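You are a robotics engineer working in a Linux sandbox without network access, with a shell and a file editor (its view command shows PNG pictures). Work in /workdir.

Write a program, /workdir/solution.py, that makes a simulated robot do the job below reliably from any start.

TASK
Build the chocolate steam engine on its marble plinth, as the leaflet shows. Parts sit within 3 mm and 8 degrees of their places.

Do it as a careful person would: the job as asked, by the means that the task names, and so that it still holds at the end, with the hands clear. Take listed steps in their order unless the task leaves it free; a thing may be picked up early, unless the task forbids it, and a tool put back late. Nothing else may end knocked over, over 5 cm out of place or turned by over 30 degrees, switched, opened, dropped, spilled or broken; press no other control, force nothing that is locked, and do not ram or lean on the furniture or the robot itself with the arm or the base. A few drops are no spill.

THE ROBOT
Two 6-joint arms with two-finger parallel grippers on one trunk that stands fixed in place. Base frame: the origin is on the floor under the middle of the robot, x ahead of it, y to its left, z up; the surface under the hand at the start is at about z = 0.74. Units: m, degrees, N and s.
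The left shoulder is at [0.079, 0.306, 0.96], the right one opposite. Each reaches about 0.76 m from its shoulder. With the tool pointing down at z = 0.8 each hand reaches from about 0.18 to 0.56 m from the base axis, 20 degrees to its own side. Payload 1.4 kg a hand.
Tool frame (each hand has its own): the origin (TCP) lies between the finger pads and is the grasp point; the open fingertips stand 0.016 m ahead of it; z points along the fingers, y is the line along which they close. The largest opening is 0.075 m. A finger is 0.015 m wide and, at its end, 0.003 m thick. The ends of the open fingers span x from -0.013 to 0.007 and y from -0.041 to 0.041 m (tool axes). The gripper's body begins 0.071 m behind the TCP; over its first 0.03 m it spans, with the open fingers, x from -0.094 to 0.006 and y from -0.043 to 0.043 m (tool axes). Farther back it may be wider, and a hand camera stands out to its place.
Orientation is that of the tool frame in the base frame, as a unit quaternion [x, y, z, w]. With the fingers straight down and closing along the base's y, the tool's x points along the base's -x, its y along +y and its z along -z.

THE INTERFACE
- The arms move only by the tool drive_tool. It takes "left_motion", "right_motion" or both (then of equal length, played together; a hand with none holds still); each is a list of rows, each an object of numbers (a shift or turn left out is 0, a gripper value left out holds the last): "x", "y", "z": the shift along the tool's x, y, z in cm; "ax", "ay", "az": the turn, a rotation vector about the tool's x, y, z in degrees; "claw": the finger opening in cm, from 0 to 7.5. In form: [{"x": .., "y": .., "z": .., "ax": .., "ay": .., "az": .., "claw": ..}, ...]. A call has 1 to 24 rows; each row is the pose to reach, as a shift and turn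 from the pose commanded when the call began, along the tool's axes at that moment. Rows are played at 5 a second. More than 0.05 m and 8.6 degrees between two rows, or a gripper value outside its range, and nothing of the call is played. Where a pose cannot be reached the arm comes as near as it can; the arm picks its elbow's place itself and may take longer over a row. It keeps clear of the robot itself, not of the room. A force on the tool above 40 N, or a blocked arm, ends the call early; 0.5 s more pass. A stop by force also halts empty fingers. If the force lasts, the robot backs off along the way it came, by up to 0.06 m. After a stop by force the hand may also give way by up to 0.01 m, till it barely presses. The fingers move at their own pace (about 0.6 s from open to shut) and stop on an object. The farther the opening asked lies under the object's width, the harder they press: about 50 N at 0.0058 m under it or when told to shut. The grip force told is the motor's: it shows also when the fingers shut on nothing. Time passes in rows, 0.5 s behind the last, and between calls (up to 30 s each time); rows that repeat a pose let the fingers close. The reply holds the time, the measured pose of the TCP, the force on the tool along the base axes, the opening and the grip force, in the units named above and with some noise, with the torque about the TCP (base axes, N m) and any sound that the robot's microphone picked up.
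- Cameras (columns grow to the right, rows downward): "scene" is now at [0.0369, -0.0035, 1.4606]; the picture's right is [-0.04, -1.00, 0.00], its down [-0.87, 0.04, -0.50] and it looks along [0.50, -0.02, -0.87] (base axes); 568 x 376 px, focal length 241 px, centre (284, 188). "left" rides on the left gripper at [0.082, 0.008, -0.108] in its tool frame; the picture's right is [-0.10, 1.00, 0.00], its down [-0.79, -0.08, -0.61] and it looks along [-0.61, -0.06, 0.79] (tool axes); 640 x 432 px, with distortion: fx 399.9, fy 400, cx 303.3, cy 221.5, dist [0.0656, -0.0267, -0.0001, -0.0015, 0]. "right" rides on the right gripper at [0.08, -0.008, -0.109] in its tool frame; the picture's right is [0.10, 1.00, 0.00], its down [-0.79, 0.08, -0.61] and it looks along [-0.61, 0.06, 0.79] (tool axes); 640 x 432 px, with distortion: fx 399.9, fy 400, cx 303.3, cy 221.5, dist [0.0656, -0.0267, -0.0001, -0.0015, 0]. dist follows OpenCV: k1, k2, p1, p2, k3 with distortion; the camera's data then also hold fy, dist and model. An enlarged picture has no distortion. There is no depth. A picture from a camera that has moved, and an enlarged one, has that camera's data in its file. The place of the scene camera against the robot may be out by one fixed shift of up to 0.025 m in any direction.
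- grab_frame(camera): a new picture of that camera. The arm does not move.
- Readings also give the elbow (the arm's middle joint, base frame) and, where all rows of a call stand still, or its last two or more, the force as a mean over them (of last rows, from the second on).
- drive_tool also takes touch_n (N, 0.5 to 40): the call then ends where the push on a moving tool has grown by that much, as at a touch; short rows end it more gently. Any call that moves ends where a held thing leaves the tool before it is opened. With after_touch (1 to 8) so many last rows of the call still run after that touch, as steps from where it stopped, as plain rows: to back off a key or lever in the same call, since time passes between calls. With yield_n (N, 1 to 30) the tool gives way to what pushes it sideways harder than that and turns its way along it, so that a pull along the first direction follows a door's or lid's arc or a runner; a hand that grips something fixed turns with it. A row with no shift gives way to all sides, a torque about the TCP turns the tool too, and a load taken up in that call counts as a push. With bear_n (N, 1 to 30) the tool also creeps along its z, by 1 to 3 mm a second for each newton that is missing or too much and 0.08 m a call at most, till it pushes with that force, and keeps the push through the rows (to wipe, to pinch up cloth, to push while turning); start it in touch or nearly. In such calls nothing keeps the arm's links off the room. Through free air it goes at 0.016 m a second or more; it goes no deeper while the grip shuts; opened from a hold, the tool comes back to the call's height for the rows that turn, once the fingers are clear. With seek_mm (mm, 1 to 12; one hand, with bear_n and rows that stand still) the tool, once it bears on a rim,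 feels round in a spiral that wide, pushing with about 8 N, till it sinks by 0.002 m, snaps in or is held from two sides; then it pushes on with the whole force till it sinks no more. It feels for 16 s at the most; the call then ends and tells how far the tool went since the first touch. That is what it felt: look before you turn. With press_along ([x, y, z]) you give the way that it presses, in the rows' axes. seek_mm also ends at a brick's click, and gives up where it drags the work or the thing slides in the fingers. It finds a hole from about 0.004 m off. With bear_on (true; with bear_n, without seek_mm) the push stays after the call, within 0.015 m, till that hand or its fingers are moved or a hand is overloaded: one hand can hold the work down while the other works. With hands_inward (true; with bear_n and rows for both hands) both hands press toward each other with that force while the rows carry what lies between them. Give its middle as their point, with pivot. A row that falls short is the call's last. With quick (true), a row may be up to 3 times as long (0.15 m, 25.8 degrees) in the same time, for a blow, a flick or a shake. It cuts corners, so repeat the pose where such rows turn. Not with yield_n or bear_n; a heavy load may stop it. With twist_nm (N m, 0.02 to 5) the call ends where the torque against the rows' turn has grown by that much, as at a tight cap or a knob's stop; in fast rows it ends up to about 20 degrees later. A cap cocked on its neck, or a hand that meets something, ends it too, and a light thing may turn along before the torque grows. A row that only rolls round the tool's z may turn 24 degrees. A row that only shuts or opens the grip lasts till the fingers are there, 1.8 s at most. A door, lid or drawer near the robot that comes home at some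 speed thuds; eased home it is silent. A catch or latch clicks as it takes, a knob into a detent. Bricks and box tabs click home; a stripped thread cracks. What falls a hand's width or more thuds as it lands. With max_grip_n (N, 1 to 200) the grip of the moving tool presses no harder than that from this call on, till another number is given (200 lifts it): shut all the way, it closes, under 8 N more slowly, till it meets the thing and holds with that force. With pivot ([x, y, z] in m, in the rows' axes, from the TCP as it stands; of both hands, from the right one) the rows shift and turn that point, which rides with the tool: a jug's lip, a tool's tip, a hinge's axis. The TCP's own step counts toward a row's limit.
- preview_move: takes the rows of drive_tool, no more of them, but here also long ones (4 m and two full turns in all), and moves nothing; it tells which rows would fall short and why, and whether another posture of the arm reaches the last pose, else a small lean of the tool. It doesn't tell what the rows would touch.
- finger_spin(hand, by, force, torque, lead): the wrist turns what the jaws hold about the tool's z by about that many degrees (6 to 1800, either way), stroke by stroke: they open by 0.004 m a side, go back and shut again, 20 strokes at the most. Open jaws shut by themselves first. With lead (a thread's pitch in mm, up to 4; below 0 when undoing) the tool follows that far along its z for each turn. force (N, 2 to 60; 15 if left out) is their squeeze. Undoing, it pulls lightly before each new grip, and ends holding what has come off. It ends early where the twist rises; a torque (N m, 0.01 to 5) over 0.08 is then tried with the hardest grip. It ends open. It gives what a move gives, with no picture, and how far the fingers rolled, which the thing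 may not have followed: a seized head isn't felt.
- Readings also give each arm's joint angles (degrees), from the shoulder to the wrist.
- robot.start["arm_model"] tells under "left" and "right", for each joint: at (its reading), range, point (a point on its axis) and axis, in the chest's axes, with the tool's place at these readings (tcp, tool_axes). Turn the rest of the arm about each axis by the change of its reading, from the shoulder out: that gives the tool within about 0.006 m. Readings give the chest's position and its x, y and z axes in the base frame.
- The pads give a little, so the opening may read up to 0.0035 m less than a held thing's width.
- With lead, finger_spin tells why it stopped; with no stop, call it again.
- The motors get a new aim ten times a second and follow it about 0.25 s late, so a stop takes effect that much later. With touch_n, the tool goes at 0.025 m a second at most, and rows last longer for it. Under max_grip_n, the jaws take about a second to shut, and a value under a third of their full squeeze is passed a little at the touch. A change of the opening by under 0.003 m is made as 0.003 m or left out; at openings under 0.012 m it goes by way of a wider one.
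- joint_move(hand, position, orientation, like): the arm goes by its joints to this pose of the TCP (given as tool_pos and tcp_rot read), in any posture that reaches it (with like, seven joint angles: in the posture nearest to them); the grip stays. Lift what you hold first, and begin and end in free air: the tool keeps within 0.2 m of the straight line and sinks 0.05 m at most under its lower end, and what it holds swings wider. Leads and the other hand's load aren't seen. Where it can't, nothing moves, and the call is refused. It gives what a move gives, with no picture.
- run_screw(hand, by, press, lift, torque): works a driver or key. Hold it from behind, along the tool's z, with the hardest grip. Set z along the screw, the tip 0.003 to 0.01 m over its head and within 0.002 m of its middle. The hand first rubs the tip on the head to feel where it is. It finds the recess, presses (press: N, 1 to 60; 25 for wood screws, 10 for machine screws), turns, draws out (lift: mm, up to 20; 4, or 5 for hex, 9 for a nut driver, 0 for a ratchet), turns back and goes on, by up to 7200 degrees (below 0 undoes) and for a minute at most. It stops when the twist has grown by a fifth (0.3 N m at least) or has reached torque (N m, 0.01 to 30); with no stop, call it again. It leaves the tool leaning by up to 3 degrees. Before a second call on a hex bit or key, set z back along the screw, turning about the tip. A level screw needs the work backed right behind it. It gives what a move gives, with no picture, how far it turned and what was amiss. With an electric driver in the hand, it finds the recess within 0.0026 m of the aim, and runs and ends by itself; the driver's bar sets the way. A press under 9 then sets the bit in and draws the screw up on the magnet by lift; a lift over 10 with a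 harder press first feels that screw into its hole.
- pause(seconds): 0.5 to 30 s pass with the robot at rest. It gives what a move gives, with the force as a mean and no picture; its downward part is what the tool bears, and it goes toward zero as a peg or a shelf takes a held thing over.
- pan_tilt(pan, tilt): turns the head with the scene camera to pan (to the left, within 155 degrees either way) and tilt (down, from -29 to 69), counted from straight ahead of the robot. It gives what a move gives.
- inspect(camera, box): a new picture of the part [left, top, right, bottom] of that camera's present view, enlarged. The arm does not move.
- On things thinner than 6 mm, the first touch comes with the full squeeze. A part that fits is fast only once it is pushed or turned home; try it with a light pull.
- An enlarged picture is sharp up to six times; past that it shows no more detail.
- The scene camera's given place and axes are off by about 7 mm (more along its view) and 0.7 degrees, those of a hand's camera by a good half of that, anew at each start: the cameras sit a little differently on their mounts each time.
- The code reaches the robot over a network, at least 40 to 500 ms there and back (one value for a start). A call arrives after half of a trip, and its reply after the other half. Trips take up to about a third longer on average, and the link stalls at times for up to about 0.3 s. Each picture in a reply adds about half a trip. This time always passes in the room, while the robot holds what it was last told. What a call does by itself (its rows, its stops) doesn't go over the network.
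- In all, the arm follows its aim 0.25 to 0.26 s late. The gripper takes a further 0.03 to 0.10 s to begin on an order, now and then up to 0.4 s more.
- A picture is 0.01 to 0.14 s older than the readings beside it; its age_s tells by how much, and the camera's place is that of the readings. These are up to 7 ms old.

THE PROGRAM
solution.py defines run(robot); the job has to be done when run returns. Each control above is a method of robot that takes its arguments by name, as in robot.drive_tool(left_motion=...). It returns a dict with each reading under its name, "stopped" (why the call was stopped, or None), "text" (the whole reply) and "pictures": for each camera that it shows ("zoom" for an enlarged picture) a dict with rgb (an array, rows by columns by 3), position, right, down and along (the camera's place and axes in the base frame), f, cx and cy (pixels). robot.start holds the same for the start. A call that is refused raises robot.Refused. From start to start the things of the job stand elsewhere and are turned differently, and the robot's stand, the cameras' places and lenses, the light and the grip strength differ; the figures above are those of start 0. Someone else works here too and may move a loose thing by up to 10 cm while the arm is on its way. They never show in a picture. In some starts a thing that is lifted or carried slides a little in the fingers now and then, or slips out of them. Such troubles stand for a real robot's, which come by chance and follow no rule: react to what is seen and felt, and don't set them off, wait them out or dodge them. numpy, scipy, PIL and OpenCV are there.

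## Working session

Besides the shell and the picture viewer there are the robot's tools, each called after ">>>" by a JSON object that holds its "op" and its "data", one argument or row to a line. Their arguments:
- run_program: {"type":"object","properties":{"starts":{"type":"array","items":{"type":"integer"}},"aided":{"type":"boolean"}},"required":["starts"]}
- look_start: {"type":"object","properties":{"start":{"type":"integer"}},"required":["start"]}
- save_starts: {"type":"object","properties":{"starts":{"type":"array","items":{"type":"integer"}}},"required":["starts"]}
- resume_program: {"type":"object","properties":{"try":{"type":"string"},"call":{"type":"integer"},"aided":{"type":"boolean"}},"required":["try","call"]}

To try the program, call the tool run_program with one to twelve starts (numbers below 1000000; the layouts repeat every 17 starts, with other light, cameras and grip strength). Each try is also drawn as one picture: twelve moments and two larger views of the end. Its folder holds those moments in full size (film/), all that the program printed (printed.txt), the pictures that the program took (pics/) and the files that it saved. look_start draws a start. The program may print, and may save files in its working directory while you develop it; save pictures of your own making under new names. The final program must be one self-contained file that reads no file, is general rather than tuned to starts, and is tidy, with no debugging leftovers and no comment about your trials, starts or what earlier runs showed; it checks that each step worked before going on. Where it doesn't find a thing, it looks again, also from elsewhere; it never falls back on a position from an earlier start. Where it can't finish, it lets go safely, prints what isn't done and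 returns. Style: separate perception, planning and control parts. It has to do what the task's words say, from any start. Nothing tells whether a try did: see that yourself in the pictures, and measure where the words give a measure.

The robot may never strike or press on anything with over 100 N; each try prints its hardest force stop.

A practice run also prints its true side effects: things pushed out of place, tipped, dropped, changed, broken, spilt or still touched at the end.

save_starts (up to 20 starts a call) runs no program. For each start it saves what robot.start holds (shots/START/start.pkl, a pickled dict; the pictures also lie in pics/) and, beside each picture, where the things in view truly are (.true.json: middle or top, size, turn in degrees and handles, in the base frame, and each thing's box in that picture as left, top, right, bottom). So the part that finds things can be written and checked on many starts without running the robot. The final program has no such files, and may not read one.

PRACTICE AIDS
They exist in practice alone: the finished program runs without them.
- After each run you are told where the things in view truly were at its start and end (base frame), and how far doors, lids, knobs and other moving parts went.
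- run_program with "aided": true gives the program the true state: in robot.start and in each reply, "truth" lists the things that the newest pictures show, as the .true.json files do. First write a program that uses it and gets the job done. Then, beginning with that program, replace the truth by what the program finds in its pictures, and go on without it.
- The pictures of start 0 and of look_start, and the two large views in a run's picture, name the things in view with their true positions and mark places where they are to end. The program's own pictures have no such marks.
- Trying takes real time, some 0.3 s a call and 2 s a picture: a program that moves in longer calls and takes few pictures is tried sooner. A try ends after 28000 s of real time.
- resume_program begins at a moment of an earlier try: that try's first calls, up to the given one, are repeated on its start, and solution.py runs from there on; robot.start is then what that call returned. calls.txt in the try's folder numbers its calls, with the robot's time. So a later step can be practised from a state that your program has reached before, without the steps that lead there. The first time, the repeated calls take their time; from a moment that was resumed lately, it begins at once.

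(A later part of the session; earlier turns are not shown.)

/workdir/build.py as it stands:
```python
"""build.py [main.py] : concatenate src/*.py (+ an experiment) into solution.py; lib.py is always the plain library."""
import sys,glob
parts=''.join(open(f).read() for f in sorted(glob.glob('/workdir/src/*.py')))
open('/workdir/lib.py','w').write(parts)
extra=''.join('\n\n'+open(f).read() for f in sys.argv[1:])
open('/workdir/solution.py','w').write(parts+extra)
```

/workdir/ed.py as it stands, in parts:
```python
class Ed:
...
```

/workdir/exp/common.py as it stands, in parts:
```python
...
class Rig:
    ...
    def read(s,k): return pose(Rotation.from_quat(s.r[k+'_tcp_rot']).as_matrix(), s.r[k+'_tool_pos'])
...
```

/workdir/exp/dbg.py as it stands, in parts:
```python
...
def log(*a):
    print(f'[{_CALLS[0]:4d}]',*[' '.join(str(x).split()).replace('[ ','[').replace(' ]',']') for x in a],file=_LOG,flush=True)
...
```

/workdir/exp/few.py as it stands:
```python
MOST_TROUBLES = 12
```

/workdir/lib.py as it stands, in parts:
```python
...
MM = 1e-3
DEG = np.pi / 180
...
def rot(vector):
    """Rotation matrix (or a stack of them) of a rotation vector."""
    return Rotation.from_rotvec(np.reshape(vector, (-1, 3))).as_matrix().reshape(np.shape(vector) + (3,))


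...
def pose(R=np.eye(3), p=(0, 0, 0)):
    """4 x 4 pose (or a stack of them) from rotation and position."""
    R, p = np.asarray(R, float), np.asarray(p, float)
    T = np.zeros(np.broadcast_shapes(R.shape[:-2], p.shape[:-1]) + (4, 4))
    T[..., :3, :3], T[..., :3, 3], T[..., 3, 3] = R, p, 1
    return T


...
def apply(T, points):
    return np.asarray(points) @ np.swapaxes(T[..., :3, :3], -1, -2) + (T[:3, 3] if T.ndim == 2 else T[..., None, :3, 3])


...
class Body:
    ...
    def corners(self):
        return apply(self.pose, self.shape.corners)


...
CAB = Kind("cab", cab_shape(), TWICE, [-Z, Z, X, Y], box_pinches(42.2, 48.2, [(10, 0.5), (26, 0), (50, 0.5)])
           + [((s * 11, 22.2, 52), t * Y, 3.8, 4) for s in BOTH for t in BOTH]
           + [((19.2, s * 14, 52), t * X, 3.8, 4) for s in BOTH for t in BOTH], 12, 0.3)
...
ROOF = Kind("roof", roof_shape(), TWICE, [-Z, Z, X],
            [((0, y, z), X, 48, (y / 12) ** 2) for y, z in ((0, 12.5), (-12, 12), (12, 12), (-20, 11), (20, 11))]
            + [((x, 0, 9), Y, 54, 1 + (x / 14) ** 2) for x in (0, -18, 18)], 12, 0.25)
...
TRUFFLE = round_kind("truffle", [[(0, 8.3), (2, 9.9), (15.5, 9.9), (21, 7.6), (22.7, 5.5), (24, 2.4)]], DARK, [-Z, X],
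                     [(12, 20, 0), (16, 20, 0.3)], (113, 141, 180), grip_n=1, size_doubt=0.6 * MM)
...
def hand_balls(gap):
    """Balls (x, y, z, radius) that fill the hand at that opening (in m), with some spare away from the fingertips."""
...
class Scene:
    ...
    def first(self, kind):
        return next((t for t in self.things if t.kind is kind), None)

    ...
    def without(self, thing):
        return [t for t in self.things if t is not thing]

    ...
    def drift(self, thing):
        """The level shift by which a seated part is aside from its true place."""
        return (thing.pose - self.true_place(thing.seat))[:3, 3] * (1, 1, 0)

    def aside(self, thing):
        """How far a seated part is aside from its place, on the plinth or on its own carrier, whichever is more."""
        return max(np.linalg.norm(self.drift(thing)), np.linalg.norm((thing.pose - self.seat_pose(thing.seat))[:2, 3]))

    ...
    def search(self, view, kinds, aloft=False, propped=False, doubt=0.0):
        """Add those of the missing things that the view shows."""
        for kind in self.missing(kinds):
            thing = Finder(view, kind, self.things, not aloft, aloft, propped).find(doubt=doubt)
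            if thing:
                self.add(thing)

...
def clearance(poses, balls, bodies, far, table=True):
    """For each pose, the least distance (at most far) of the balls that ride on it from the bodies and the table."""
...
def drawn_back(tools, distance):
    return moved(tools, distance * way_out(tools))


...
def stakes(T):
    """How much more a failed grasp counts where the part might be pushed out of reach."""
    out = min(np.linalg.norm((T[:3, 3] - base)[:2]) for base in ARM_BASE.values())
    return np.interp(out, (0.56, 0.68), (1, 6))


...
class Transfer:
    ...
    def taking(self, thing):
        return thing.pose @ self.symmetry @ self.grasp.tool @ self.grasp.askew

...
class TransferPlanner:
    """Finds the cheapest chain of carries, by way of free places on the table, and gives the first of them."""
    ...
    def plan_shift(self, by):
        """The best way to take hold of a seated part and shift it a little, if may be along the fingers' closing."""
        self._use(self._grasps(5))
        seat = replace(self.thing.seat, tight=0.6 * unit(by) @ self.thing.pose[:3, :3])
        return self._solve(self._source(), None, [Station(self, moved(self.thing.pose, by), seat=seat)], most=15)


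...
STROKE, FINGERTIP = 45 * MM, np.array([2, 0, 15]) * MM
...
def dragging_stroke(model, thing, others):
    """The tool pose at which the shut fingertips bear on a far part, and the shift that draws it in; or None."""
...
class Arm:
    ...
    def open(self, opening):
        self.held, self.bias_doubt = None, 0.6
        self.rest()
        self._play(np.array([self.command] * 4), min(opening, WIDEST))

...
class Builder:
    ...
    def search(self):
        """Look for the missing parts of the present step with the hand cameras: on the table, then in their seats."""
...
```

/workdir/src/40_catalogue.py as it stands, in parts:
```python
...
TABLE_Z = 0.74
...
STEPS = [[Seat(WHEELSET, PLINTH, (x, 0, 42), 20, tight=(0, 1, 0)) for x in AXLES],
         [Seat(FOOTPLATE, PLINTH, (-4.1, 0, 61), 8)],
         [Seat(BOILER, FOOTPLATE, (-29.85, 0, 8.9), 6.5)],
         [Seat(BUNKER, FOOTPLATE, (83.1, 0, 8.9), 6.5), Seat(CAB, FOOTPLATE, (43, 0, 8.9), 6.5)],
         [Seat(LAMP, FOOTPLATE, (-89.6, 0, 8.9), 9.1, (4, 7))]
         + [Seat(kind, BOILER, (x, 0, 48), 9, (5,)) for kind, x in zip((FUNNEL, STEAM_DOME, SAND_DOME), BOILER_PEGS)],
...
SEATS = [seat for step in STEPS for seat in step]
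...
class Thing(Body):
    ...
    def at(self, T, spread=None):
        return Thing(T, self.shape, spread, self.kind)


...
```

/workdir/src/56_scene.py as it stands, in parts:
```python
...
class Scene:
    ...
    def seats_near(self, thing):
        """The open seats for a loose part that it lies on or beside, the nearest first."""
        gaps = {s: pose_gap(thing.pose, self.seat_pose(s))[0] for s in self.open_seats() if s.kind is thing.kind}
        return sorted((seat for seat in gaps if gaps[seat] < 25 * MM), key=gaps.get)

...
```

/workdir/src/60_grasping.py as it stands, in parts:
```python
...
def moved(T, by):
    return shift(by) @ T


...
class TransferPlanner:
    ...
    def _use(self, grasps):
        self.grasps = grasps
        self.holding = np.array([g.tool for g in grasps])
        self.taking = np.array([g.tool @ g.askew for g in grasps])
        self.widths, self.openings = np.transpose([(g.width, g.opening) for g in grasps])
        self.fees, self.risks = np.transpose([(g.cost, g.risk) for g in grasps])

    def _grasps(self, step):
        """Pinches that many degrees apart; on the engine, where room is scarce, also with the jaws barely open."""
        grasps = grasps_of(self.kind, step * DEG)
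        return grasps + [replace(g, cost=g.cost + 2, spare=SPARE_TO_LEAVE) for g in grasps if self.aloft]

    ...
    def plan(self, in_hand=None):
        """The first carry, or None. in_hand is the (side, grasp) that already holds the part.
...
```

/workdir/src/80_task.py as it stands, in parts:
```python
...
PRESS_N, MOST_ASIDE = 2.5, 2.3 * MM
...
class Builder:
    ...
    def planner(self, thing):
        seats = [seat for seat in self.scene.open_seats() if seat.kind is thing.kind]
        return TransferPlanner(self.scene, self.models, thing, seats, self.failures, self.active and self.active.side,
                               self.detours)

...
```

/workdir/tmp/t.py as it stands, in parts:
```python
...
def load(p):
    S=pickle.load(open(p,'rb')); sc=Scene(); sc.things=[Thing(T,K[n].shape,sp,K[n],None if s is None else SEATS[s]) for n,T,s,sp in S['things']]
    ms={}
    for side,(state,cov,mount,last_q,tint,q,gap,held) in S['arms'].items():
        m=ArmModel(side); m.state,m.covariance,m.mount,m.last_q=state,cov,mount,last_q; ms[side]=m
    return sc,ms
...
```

```bash
cd /workdir; cat > tmp/far.py <<'E'
import glob,re
for f in sorted(glob.glob('runs/0[3-6]*/log.txt')):
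    L=open(f).read().split('\n'); last=None
    for i,l in enumerate(L):
        m=re.search(r'PLAN (.*?) \((.*?)\) (\S+) yaw\S+ -> (\w) cost ([\d.]+)/(\d+) w(\d+) .* from (.*) \d+s',l)
        if m: last=m
        if 'STROKE' in l: last=None
        if last and ('CLOSE' in l or 'TROUBLE' in l):
            if int(last[6])>=6:
                nxt=[x for x in L[i:i+14] if 'TROUBLE' in x]
                print(f[5:-8],last[1],last[2],last[3],'cost',last[5],last[6],'w',last[7],last[8],'|',l[7:25],'|',nxt[0][15:60] if nxt else 'ok')
            last=None
E
python3 -c "exec(open('tmp/far.py').read())" | cut -c1-190 | tail -70; grep -h STROKE runs/0[3-6]*/log.txt | awk '{print $4,$5}' | sed 's/[(,].*//' | sort | uniq -c
```

```text
030_start19 bunker 753,-151,745 7^ cost 15.6 7 w 32 (730,-140,772) 54v yaw142 | CLOSE gap 33.9 F 1 | ok
030_start19 truffle 777,-297,740 6^ cost 40.9 20 w 20 (769,-299,764) 57v yaw-124 | CLOSE gap 18.2 F 2 | ok
030_start24 boiler 777,417,746 9^ cost 16.3 7 w 42 (772,412,780) 64v yaw-90 | CLOSE gap 40.2 F 2 | ok
030_start24 cab 731,26,741 1^ cost 14.8 6 w 42 (724,35,798) 65v yaw111 | CLOSE gap 42.2 F 1 | ok
030_start24 truffle 747,-385,740 6^ cost 28.2 6 w 20 (742,-382,758) 51v yaw140 | CLOSE gap 19.5 F 2 | ok
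030_start24 truffle 565,54,823 1^ cost 13.0 8 w 20 (565,60,850) 29v yaw-92 | TROUBLE there is n | there is no way to take the truffle to its pl
030_start25 lamp 301,229,811 0^ cost 17.0 13 w 16 (297,227,837) 15v yaw26 | CLOSE gap 15.2 F 7 | ok
030_start34 sand dome 711,-17,740 1^ cost 17.9 11 w 18 (703,-23,759) 54v yaw-119 | CLOSE gap 17.2 F 8 | ok
042_start24 boiler 777,418,747 9^ cost 16.5 8 w 42 (772,413,780) 62v yaw-92 | CLOSE gap 40.2 F 2 | ok
042_start24 cab 731,27,741 0^ cost 14.9 7 w 42 (724,36,797) 65v yaw111 | CLOSE gap 42.6 F 1 | ok
042_start38 truffle 653,134,826 12^ cost 13.9 7 w 20 (649,141,853) 40v yaw163 | TROUBLE there is n | there is no way to take the truffle to its pl
042_start57 roof 734,468,740 1^ cost 12.4 7 w 48 (725,469,762) 52v yaw151 | CLOSE gap 50.4 F 1 | ok
042_start61 cab 810,-217,740 1^ cost 20.7 12 w 48 (786,-206,798) 68v yaw114 | CLOSE gap 3.1 F 12 | the fingers have not closed squarely on the c
045_start38 truffle 653,134,826 12^ cost 13.9 7 w 20 (649,141,853) 40v yaw163 | TROUBLE there is n | there is no way to take the truffle to its pl
045_start38 truffle 649,138,829 63^ cost 29.9 6 w 20 (654,136,842) 37v yaw153 | TROUBLE there is n | there is no way to take the truffle to its pl
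046_start57 roof 733,468,743 1^ cost 12.0 7 w 48 (724,469,765) 51v yaw151 | CLOSE gap 50.8 F 7 | the fingers have not closed squarely on the r
048_start102 sand dome 700,-20,740 1^ cost 17.2 10 w 18 (693,-26,760) 53v yaw-120 | CLOSE gap 17.2 F 8 | ok
048_start104 bunker 762,-138,743 6^ cost 15.6 7 w 32 (739,-128,770) 54v yaw142 | CLOSE gap 34.7 F 9 | the fingers have not closed squarely on the b
048_start104 steam dome 353,11,756 68v cost 32.2 13 w 23 (356,23,760) 32v yaw-107 | TROUBLE the left a | the left arm doesn't get where it should
048_start104 steam dome 359,9,756 68v cost 32.4 13 w 23 (361,20,761) 32v yaw-101 | CLOSE gap 22.4 F 6 | ok
048_start104 truffle 777,-332,749 89^ cost 51.7 15 w 24 (764,-321,758) 52v yaw-150 | CLOSE gap 24.8 F 1 | ok
048_start108 roof 721,489,741 3^ cost 13.1 7 w 48 (702,496,762) 51v yaw158 | TROUBLE the left a | the left arm was stopped: stopped in row 1 (l
048_start109 boiler 779,426,747 8^ cost 15.6 7 w 42 (773,421,780) 63v yaw-91 | CLOSE gap 40.1 F 2 | the boiler has slipped out of the fingers
059_start111 truffle 492,196,836 87^ cost 24.3 9 w 20 (478,193,850) 6v yaw-175 | TROUBLE there is n | there is no way to take the truffle to its pl
059_start112 cab 810,-219,740 1^ cost 23.2 14 w 48 (787,-208,798) 70v yaw112 | CLOSE gap 3.2 F 10 | the fingers have not closed squarely on the c
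060_start121 bunker 753,-175,744 10^ cost 14.8 6 w 32 (732,-166,772) 49v yaw146 | CLOSE gap 33.4 F 8 | ok
060_start121 truffle 780,-282,750 89^ cost 41.7 14 w 24 (766,-291,759) 52v yaw142 | CLOSE gap 25.3 F 1 | ok
060_start121 truffle 771,-340,749 89^ cost 49.6 13 w 24 (764,-327,758) 52v yaw152 | CLOSE gap 23.7 F 4 | ok
060_start125 roof 734,476,739 2^ cost 12.8 7 w 48 (725,477,761) 53v yaw153 | CLOSE gap 50.7 F 1 | the fingers have not closed squarely on the r
064_start126 boiler 778,436,747 5^ cost 15.6 7 w 42 (771,432,780) 65v yaw-88 | CLOSE gap 40.0 F 2 | ok
064_start126 cab 734,46,741 1^ cost 14.7 6 w 42 (727,54,797) 65v yaw112 | CLOSE gap 42.2 F 9 | ok
064_start129 cab 801,-211,736 0^ cost 20.2 12 w 48 (779,-202,791) 68v yaw117 | CLOSE gap 3.0 F 21 | the fingers have not closed squarely on the c
064_start138 bunker 761,-151,743 7^ cost 16.2 7 w 32 (738,-140,770) 54v yaw141 | CLOSE gap 31.8 F 1 | ok
     14 
      2 bunker 
     20 cab 
      2 roof 
      7 sand dome
     11 truffle 
```

```bash
cd /workdir; cat tmp/t.py; ls runs/064_start128/state09* runs/064_start129/state04*; sed -n 288,300p src/80_task.py; cat src/70_control.py | sed -n 60,322p
```

```text
import sys,pickle; sys.path.insert(0,'/workdir')
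from lib import *
np.set_printoptions(precision=2,suppress=True,linewidth=200)
K={k.name:k for k in FIXTURES+PARTS}
def load(p):
    S=pickle.load(open(p,'rb')); sc=Scene(); sc.things=[Thing(T,K[n].shape,sp,K[n],None if s is None else SEATS[s]) for n,T,s,sp in S['things']]
    ms={}
    for side,(state,cov,mount,last_q,tint,q,gap,held) in S['arms'].items():
        m=ArmModel(side); m.state,m.covariance,m.mount,m.last_q=state,cov,mount,last_q; ms[side]=m
    return sc,ms
if __name__=='__main__':
  sc,ms=load('runs/059_start111/state0973.pkl')
  for t in [t for t in sc.things if t.kind in(TRUFFLE,LAMP)]:
    for side in SIDES:
        m=ms[side]
        for d in(0.23,0.27,0.31):
            V=viewpoints(m,sc.obstacles,t.centre,d,3,45*MM,sc.without(t))
            print(t.kind.name,t.centre,side,d,[unit((m.tool(q)@m.mount)[:3,3]-t.centre) for q in V])
runs/064_start128/state0909.pkl
runs/064_start128/state0927.pkl
runs/064_start128/state0976.pkl
runs/064_start129/state0407.pkl
runs/064_start129/state0460.pkl
runs/064_start129/state0487.pkl

    def reach_for(self, thing, transfer):
        """Bring the open fingers round the plinth or a part that sits on it; gives the arm."""
        arm = self.use(transfer.side)
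        arm.travel(arm.model.joints(drawn_back(transfer.taking(thing), HOVER))[0], transfer.grasp.opening)
        for distance in (0.6 * HOVER, 0.25 * HOVER, 0):
            self.watcher.look_at_engine(arm, transfer.taking(thing)[:3, 3])
            goal = drawn_back(transfer.taking(thing), distance)
            arm.line(goal, 6 * MM, touch_n=GUARD_N)
            arm.settle(goal, 1.2 * MM, 2 * MM)
        return arm

    def slide_plinth(self, transfer):
        if self.camera is None:
            pan, tilt = next(self.aims)
            self.rig.call("pan_tilt", pan=pan, tilt=tilt)
        self.rig.call("pause", seconds=0.5)
        whole = self.rig.call("grab_frame", camera="scene")["pictures"]["scene"]
        if self.camera is None:
            self.camera = Body(camera_pose(whole["position"], whole["right"], whole["along"]), None,
                               spread_of(15 * MM, 0.7 * DEG))
        corners = apply(inv(self.camera.pose), [(x, y, TABLE_Z) for x in (0.2, 0.95) for y in (-0.66, 0.76)])
        pixels = corners[:, :2] / corners[:, 2:] * whole["f"] + (whole["cx"], whole["cy"])
        size = self.rig.frame_size("scene")
        low, high, tile = np.maximum(pixels.min(0), 0), np.minimum(pixels.max(0), size), size / self.ZOOM
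        centres = [np.linspace(a + t / 2, b - t / 2, int(np.ceil((b - a) / t))) for a, b, t in zip(low, high, tile)]
        tiles = [self.rig.enlarged("scene", np.array(centre), self.ZOOM) for centre in itertools.product(*centres)]
        rgb, f, centre = stitch(whole, tiles, self.ZOOM)
        return View(rgb, f, centre, self.camera, table_tint(rgb))


class Arm:
    """Moves one arm to true poses, and takes pictures with its camera. held is a part given in the tool frame."""
    ZOOM = 2
    JOINT_LAG = np.array([0.13, 0.35, 0.18, 0.15, 0.19, 0.18]) * DEG
    JOINT_STIFFNESS = np.array([80, 80, 80, 14, 13, 13])
    MOST_BIAS = np.repeat([12 * MM, 3 * DEG], 3)

    def __init__(self, rig, scene, side):
        self.rig, self.scene, self.side, self.model = rig, scene, side, ArmModel(side)
        self.held, self.held_gap, self.load, self.tint = None, 0.0, 0.0, None
        self.command, self.command_known, self.bias, self.bias_doubt = self.reading, True, np.zeros(6), 0.5

    def _read(self, name):
        return self.rig.readings[f"{self.side}_{name}"]

    @property
    def reading(self):
        return pose(Rotation.from_quat(self._read("tcp_rot")).as_matrix(), self._read("tool_pos"))

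    @property
    def q(self):
        return inverse(self.side, self.reading)[0]

    @property
    def tool(self):
        return self.model.tool(self.q)

    @property
    def gap(self):
        return self._read("finger_gap")

    @property
    def presses(self):
        """Whether the fingers press on something between them."""
        return self._read("grasp_force") >= LEAST_GRIP_N and self.gap > 2 * MM

    @property
    def point(self):
        """The point of the tool that matters most."""
        return self.held.centre if self.held else PAD

    def _joints(self, poses):
        return np.array([self.model.nearest_joints(T, self.point) for T in poses])

    def _play(self, commands, opening=None, **options):
        """Play rows to these poses. The robot counts them from its last command, so that is kept track of."""
        pairs = list(zip([self.command, *commands], commands))
        counts = [int(np.max(np.divide(pose_gap(a, b), (48 * MM, 8 * DEG)))) + 1 for a, b in pairs]
        commands = np.vstack([blend(a, b, np.arange(1, n + 1) / n) for (a, b), n in zip(pairs, counts)])
        claw = {} if opening is None else {"claw": 100 * float(opening)}
        for part in np.array_split(commands, -(-len(commands) // 24)):
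            steps = pose_step(inv(self.command) @ part) * np.repeat([100, 1 / DEG], 3)
            rows = [dict(zip(("x", "y", "z", "ax", "ay", "az"), step.tolist()), **claw) for step in steps]
            reply = self.rig.call("drive_tool", **{f"{self.side}_motion": rows}, **options)
            stop = reply["stopped"] or ("as far as the arm can" in reply["text"] and "out of reach")
            self.command, self.bias_doubt = (self.reading, 0.8) if stop else (part[-1], self.bias_doubt)
            self.command_known = self.command_known and not stop
            if "left the tool" in str(stop) or (self.held and self.gap < self.held_gap - 5 * MM):
                name, self.held_gap = self.held.kind.name if self.held else "part", self.gap
                if not self.presses:
                    self.held, self.load = None, 0.0
                raise Slip(f"the {name} has slipped {'in' if self.presses else 'out of'} the fingers")
            if stop:
                raise Trouble(f"the {self.side} arm was stopped: {stop}")

    def regain_command(self):
        """A stop leaves the robot's last command known only roughly; in free air, give it one in full."""
        if not self.command_known:
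            command = self.reading
            self.rig.call("joint_move", hand=self.side, position=self._read("tool_pos"),
                          orientation=self._read("tcp_rot"), like=self._read("joint angles"))
            self.command, self.command_known, self.bias, self.bias_doubt = command, True, np.zeros(6), 0.8

    def _sag(self, q):
        """How far the joints give way, at these readings, to each newton that pulls the held part down."""
        nudged = forward(self.side, q[:, None] + 1e-4 * np.eye(7, 6, -1))
        heights = apply(nudged, [self.point])[..., 0, 2]
        return (heights[:, 1:] - heights[:, :1]) / 1e-4 / self.JOINT_STIFFNESS

    def _drive(self, q, opening=None, free=True, **options):
        """Go through rows of joint readings, leading each joint by what friction and load hold it back.

        What is missed at the end of a move in free air is put down, in part, to the last command or the load.
        """
        leads = [np.zeros(6)]
        for step in np.diff([self.q, *q], axis=0):
            leads.append(np.clip(leads[-1] + step, -self.JOINT_LAG, self.JOINT_LAG))
        led = forward(self.side, q + leads[1:] + self.load * self._sag(q))
        led = inverse(self.side, pose(rot(self.bias[3:]) @ led[:, :3, :3], led[:, :3, 3] + self.bias[:3]))[0]
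        self._play(forward(self.side, within_limits(led, 0.3 * DEG)), opening, **options)
        wanted = forward(self.side, q[-1])
        if pose_gap(self.reading, wanted)[0] > 4 * MM:
            self.rig.call("pause", seconds=1)
        if free:
            got = self.reading
            self.bias += self.bias_doubt * np.r_[wanted[:3, 3] - got[:3, 3], rotvec(wanted[:3, :3] @ got[:3, :3].T)]
            self.bias = np.clip(self.bias, -self.MOST_BIAS, self.MOST_BIAS)
            self.bias_doubt = max(self.bias_doubt / (1 + self.bias_doubt), 0.25)

    def _follow(self, q, stride, opening=None, **options):
        """Go through these joint readings by at most stride a row, easing in and out."""
        poses = forward(self.side, q)
        distance, angle = pose_gap(poses[:-1], poses[1:])
        turn = np.maximum(angle, 1.3 * np.abs(np.diff(q[:, :3], axis=0)).max(1))
        progress = np.r_[0, np.cumsum(np.maximum(distance / stride, turn / (7 * DEG)) + 1e-9)]
        rows = int(np.ceil(progress[-1])) + 2
        weights = np.minimum(np.minimum(np.arange(rows) + 1, rows - np.arange(rows)), 2)
        marks = progress[-1] * np.cumsum(weights) / weights.sum()
        along = np.stack([np.interp(marks, progress, joint) for joint in q.T], 1)
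        for part in np.array_split(along, -(-rows // 23)):
            self._drive(np.vstack([part, part[-1]]), opening, **options)

    def balls(self, opening):
        balls = hand_balls(opening)
        if self.held:
            carried = part_balls(self.held.shape)
            balls = np.vstack([balls, np.column_stack([apply(self.held.pose, carried[:, :3]), carried[:, 3]])])
        return balls

    def travel(self, goal, opening=None, margin=35 * MM):
        """Go to the joint readings goal on a way that is clear of everything, and set the empty fingers.

        These move only once they are clear of things. They come to an opening exactly only from some way off, and
        with no limit on their force.
        """
        goal = within_limits(goal, 1.5 * DEG)
        way = free_way(self.model, self.q, goal, self.balls(max(self.gap, opening or 0)), self.scene.obstacles, margin)
        if way is None:
            raise Trouble(f"there is no free way for the {self.side} arm")
        if opening is not None and (last := last_astride(self.model.tool(way), self.gap, opening, self.scene.things)):
            self._follow(way[:last + 1], 20 * MM)
            way = way[last:]
        self._follow(way, (30 if self.held else 40) * MM, opening, **({"max_grip_n": FULL_GRIP_N} if opening else {}))
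        if opening and abs(self.gap - opening) > 0.4 * MM:
            for gap in (opening + 2 * JAW_STEP, opening):
                self._play(np.array([self.command] * 4), min(gap, WIDEST))
            if self.presses:
                raise Trouble(f"something is caught in the {self.side} hand")

    def line(self, goal, stride=10 * MM, **options):
        """Go straight to a true pose."""
        self._follow(np.vstack([self.q, self._joints(blend(self.tool, goal, np.arange(1, 9) / 8))]), stride, **options)

    def miss(self, goal, point=PAD):
        """How far a point given in the tool frame is from where the goal has it, and the turn that is left."""
        return apply(goal, point) - apply(self.tool, point), pose_gap(self.tool, goal)[1]

    def settle(self, goal, across, up, point=PAD, turn=0.8 * DEG, tries=3):
        """Make up for the joints' friction and sag, till the tool is that near to a true pose; tells whether it is."""
        for attempt in range(tries + 1):
            offset, angle = self.miss(goal, point)
            if np.linalg.norm(offset[:2]) < across and abs(offset[2]) < up and angle < turn:
                return True
            if attempt >= 2 and np.linalg.norm(offset) > 7.5 * MM:
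                raise Trouble(f"the {self.side} arm doesn't get where it should")
            if attempt < tries:
                self._drive(self._joints(blend(self.tool, goal, [0.5, 1]))[[0, 1, 1, 1]])
        return False

    def creep(self, goal, point):
        """Go straight down to a true pose, in steps too short to press hard on anything; tells whether it got there."""
        count = int(pose_gap(self.tool, goal)[0] / (4 * MM)) + 1
        for step in blend(self.tool, goal, np.arange(1, count + 1) / count):
            self.line(step, 5 * MM, free=False, touch_n=GUARD_N)
            if self.miss(step, point)[0][2] < -6 * MM:
                return False
        return True

    def haul(self, goal):
        """Drag what the fingers hold or bear on toward a true pose, and make up for how far it lags."""
        bias = self.bias.copy()
        for _ in range(2):
            self.line(goal, 5 * MM)
        self.bias = bias

    def bear(self, load):
        """Stay in place, pulling the held part straight up with that many newtons; below 0 that presses it down."""
        self.load = load
        self._drive(np.array([self.q] * 4), free=False)

    def press(self, force):
        """Press the held part straight down with about that force, and ease off by what the joints have given."""
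        before, weight = self.reading, self.load
        self.bear(-force)
        self.load = weight
        self._play(np.array([moved(self.reading, np.clip((before - self.reading)[2, 3], 0, 2 * MM) * Z)] * 3))

    def hold(self, part):
        """Take note of the part between the shut fingers, and take up its weight."""
        self.held, self.held_gap, self.load = part, self.gap, part.kind.weight_n

    def rest(self):
        """Stop pushing, even against the joints' friction, which the fingers shake off as they move."""
        self.load = 0.0
        self._play(np.array([self.reading] * 2))

    def open(self, opening):
        self.held, self.bias_doubt = None, 0.6
        self.rest()
        self._play(np.array([self.command] * 4), min(opening, WIDEST))

    def close(self, force, stop=0.0):
        """Shut the fingers with at most that force, and no farther than to that gap; tells whether they press.

        A part may seem to slip as it settles between the pads.
        """
        self.rest()
        with contextlib.suppress(Slip):
            self._play(np.array([self.command] * 2), stop, max_grip_n=force)
        self.rig.call("pause", seconds=0.5)
        self.bias_doubt = 0.7
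        return self.presses

    def pinch(self, force, width):
        """Close on a soft part, which one step of the jaws too many would crush; tells whether they hold it.

        They are told to stop just inside its width and, if that is not enough, start again to end 1 mm deeper.
        """
        steps = int((self.gap - width + MOST_SQUEEZE) / JAW_STEP)
        for _ in range(5):
            if self.close(force, self.gap - steps * JAW_STEP):
                return True
            if self.gap < width - JAW_STEP:
                break
            steps = 2
            self._play(np.array([self.command] * 2), self.gap + steps * JAW_STEP - 1 * MM, max_grip_n=FULL_GRIP_N)
        return False

    def view(self, focus=None, bare=False):
        """What the hand camera sees, in finer detail round the focus; bare leaves the hand itself in the picture."""
        self.rig.call("pause", seconds=0.5)
        whole = self.rig.picture(self.side, [0, 0, *self.rig.frame_size(self.side)])
        camera = self.model.camera(self.q)
        local = apply(inv(camera.pose), self.tool[:3, 3] if focus is None else focus)
        pixel = local[:2] / max(local[2], 0.05) * whole["f"] + (whole["cx"], whole["cy"])
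        rgb, f, centre = stitch(whole, [self.rig.enlarged(self.side, pixel, self.ZOOM)], self.ZOOM)
        if bare:
            tints = [table_tint(rgb)] + [self.tint] * (self.tint is not None)
            self.tint = max(tints, key=lambda tint: tint[1] - tint[0])
            return View(rgb, f, centre, Body(self.model.mount), self.tint)
        to_camera = inv(self.model.mount)
        riders = [Body(to_camera, shape) for shape in finger_shapes(self.gap)]
        if self.held:
            riders.append(Body(to_camera @ self.held.pose, self.held.shape))
        return View(rgb, f, centre, camera, self.tint, riders)
```

```bash
cd /workdir; python3 build.py >/dev/null; cat > tmp/u.py <<'E'
__name__='x'; exec(open('tmp/t.py').read())
sc,ms=load('runs/064_start128/state0976.pkl')
models=list(ms.values())
for t in [t for t in sc.things if t.kind is TRUFFLE]:
    print('aside',sc.aside(t)*1e3)
    p=TransferPlanner(sc,models,t,[]); tr=p.plan_shift(-sc.drift(t))
    if not tr: print(None); continue
    T=tr.taking(t); print(tr.cost,T[:3,3])
    sweep=np.array([drawn_back(T,d*MM) for d in range(0,48,3)])
    for o in (sc.first(ROOF),sc.first(CAB)):
        print(o.kind.name,clearance(sweep,hand_balls(tr.grasp.opening),[o],10*MM,False)*1e3)
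sc,ms=load('runs/064_start129/state0407.pkl')
cab=sc.first(CAB); cab.pose=pose(rot(152*DEG*Z),(0.801,-0.211,0.737))
r=dragging_stroke(ms['right'],cab,sc.without(cab)); print(stakes(cab.pose),(apply(r[0],FINGERTIP)-cab.centre)*1e3,r[0],r[1])
E
python3 -c "exec(open('tmp/u.py').read())"
```

```text
aside 2.454176884285819
8.367291831970215 [0.47 0.18 0.85]
roof [1.43 1.22 1.07 0.8  0.96 0.8  0.88 1.03 1.08 1.12 1.31 1.5  2.   2.6  5.44 8.27]
cab [ 2.44  2.62  2.81  2.99  3.18  3.36  3.55  3.73  3.92  4.23  4.82  6.25  8.42 10.   10.   10.  ]
aside 1.9602723724370208
13.4489821434021 [0.48 0.16 0.85]
roof [3.23 3.24 3.35 3.36 3.67 3.68 3.91 3.92 4.21 4.22 4.44 4.66 4.88 4.89 5.67 7.79]
cab [ 7.54  7.55  7.61  7.62  7.72  7.74  7.82  7.93  8.06  8.08  8.72  9.62 10.   10.   10.   10.  ]
6.0 [ 0.    0.   27.54] [[ 0.12 -0.34  0.93  0.79]
 [-0.99 -0.04  0.11 -0.21]
 [-0.   -0.94 -0.34  0.8 ]
 [ 0.    0.    0.    1.  ]] [-0.04 -0.01  0.  ]
```

```bash
cd /workdir; cp -r src old/src_c18; grep -n "def is_aloft" -A4 src/*.py; grep -n "class Seat" -B1 -A14 src/40_catalogue.py; cat > tmp/e.py <<'E'
exec(open('/workdir/ed.py').read())
with Ed('64_sliding.py') as R:
    R('''    """Whether a low part lies so far out that taking it in this way might well push it out of reach."""
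    return transfer.taking_cost > 7 and stakes(thing.pose) > 3 and thing.corners[:, 2].max() < TABLE_Z + 42 * MM''',
'''    """Whether a part lies so far out that taking it in this way might well push it out of reach."""
    tall = thing.corners[:, 2].max() > TABLE_Z + 42 * MM
    return transfer.taking_cost > (10 if tall else 7) and stakes(thing.pose) > 3''')
with Ed('56_scene.py') as R:
    R('''    def in_line_with_engine(self''','''    def seated_after(self, thing):
        """The parts that sit in the seats of later steps than this seated one."""
        later = list(itertools.dropwhile(lambda step: thing.seat not in step, STEPS))[1:]
        return [t for t in self.things if any(t.seat in step for step in later)]

    def in_line_with_engine(self''')
    R('''    def seats_near(self, thing):''','''    def seats_near(self, thing, within):''')
    R('''if gaps[seat] < 25 * MM), key''','''if gaps[seat] < within), key''')
with Ed('60_grasping.py') as R:
    R('''        """The best way to take hold of a seated part and shift it a little, if may be along the fingers' closing."""
        self._use(self._grasps(5))''','''        """The best way to take hold of a seated part and shift it a little, if may be along the fingers' closing.

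        The hand keeps well away from the parts of later steps.
        """
        self.obstacles += [t.at(moved(t.pose, 4 * MM * way)) for t in self.scene.seated_after(self.thing)
                           for way in (X, -X, Y, -Y, Z)]
        self._use(self._grasps(5))''')
with Ed('80_task.py') as R:
    R('''self.scene.seats_near(thing)]
            homes''','''self.scene.seats_near(thing, 25 * MM)]
            homes''')
    R('''self.planner(thing).plan(), self.scene.seats_near(thing)''','''self.planner(thing).plan(), self.scene.seats_near(thing, 50 * MM)''')
    R('''PRESS_N, MOST_ASIDE = 2.5, 2.3 * MM''','''PRESS_N, MOST_ASIDE, TOLERANCE = 2.5, 2.3 * MM, 3 * MM''')
    R('''    def crooked_part(self):
        """A seated part that the play in the engine has left too far aside, if there is one."""
        seated = [t for t in map(self.scene.occupant, SEATS) if t and t not in self.passed_over]
        return next((t for t in seated if self.scene.aside(t) > MOST_ASIDE and self.straightened.count(t) < 2), None)
''','''    def crookedness(self, thing):
        """How far a seated part is aside, as a share of what it may be: more, once a later step has been begun."""
        return self.scene.aside(thing) / (TOLERANCE if self.scene.seated_after(thing) else MOST_ASIDE)

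    def crooked_part(self):
        """A seated part that the play in the engine has left too far aside, if there is one."""
        seated = [t for t in map(self.scene.occupant, SEATS) if t and t not in self.passed_over]
        return next((t for t in seated if self.crookedness(t) > 1 and self.straightened.count(t) < 2), None)
''')
    R('''if self.scene.aside(thing) < 0.9 * MOST_ASIDE:''','''if self.crookedness(thing) < 0.9:''')
E
python3 -c "exec(open('tmp/e.py').read())"; python3 build.py; python3 -c "exec(open('tmp/u.py').read())"; cat tmp/resume.txt; cat exp/resume.py
```

```text
src/54_finding.py:21:def is_aloft(thing):
src/54_finding.py-22-    """Whether a part lies on the engine rather than on the table."""
src/54_finding.py-23-    return thing.corners[:, 2].min() > TABLE_Z + 12 * MM
src/54_finding.py-24-
src/54_finding.py-25-
207-@dataclass(eq=False)
208:class Seat:
209-    """Where a part goes on its carrier, and how far above that it first meets what guides it.
210-
211-    slides are heights from which it may go home by itself where the fingers have no room; play is its room along each
212-    axis; tight is an axis along which the fingers should centre it; steep is the sine of the least angle at which the
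213-    hand camera should look down on it.
214-    """
215-    kind: Kind
216-    carrier: Kind
217-    place: tuple
218-    entry: float
219-    slides: tuple = ()
220-    play: tuple = CLOSE_PLAY
221-    tight: tuple = (0, 0, 0)
222-    steep: float = 0.55
aside 2.454176884285819
None
aside 1.9602723724370208
None
6.0 [ 0.    0.   27.54] [[ 0.12 -0.34  0.93  0.79]
 [-0.99 -0.04  0.11 -0.21]
 [-0.   -0.94 -0.34  0.8 ]
 [ 0.    0.    0.    1.  ]] [-0.04 -0.01  0.  ]
/workdir/runs/060_start118/state0538.pkl
/workdir/runs/060_start122/state0812.pkl
/workdir/runs/060_start119/state0451.pkl
# ---- development add-on: go on from a saved state
Rig.frame_size=lambda self,c: np.array((568,376) if c=='scene' else (640,432))
_K={k.name:k for k in FIXTURES+PARTS}
@wrap(Builder,'__init__')
def _(old,self,robot):
    robot.start=dict(robot.pause(seconds=0.5)); old(self,robot)
    S=min((pickle.load(open(p,'rb')) for p in open('/workdir/tmp/resume.txt').read().split()),key=lambda S:sum(np.abs(S['arms'][k][5]-self.arms[k].q).sum() for k in SIDES))
    self.scene.things=[Thing(T,_K[n].shape,sp,_K[n],None if s is None else SEATS[s]) for n,T,s,sp in S['things']]
    for side,(state,cov,mount,last_q,tint,q,gap,held) in S['arms'].items():
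        a=self.arms[side]; m=a.model; m.state,m.covariance,m.mount,m.last_q,m.mount_measured,a.tint,a.bias_doubt=state,cov,mount,last_q,True,tint,0.9
        a.command_known=False; a.regain_command()
        if held: a.hold(Held(held[1],_K[held[0]].shape,kind=_K[held[0]],anchor=held[1],width=max(held[2]+MM,20*MM*(held[0]=='truffle'))))
    self.failures,self.active,self.uncalibrated,self.sited=S['failures'],self.arms.get(S['active']),[],True
    if self.active: self.origin=self.active.tool@self.active.held.pose if self.active.held else None
    Watcher.measure_hand=lambda *a:True
    rec=Builder.recover; first=[1]
    Builder.recover=lambda s,t: first.pop() if first else rec(s,t)
    self.inspected=not self.scene.missing(self.watcher.not_in_hand())
```

```bash
cd /workdir; python3 build.py exp/dbg.py exp/few.py
```

```text
(no output)
```

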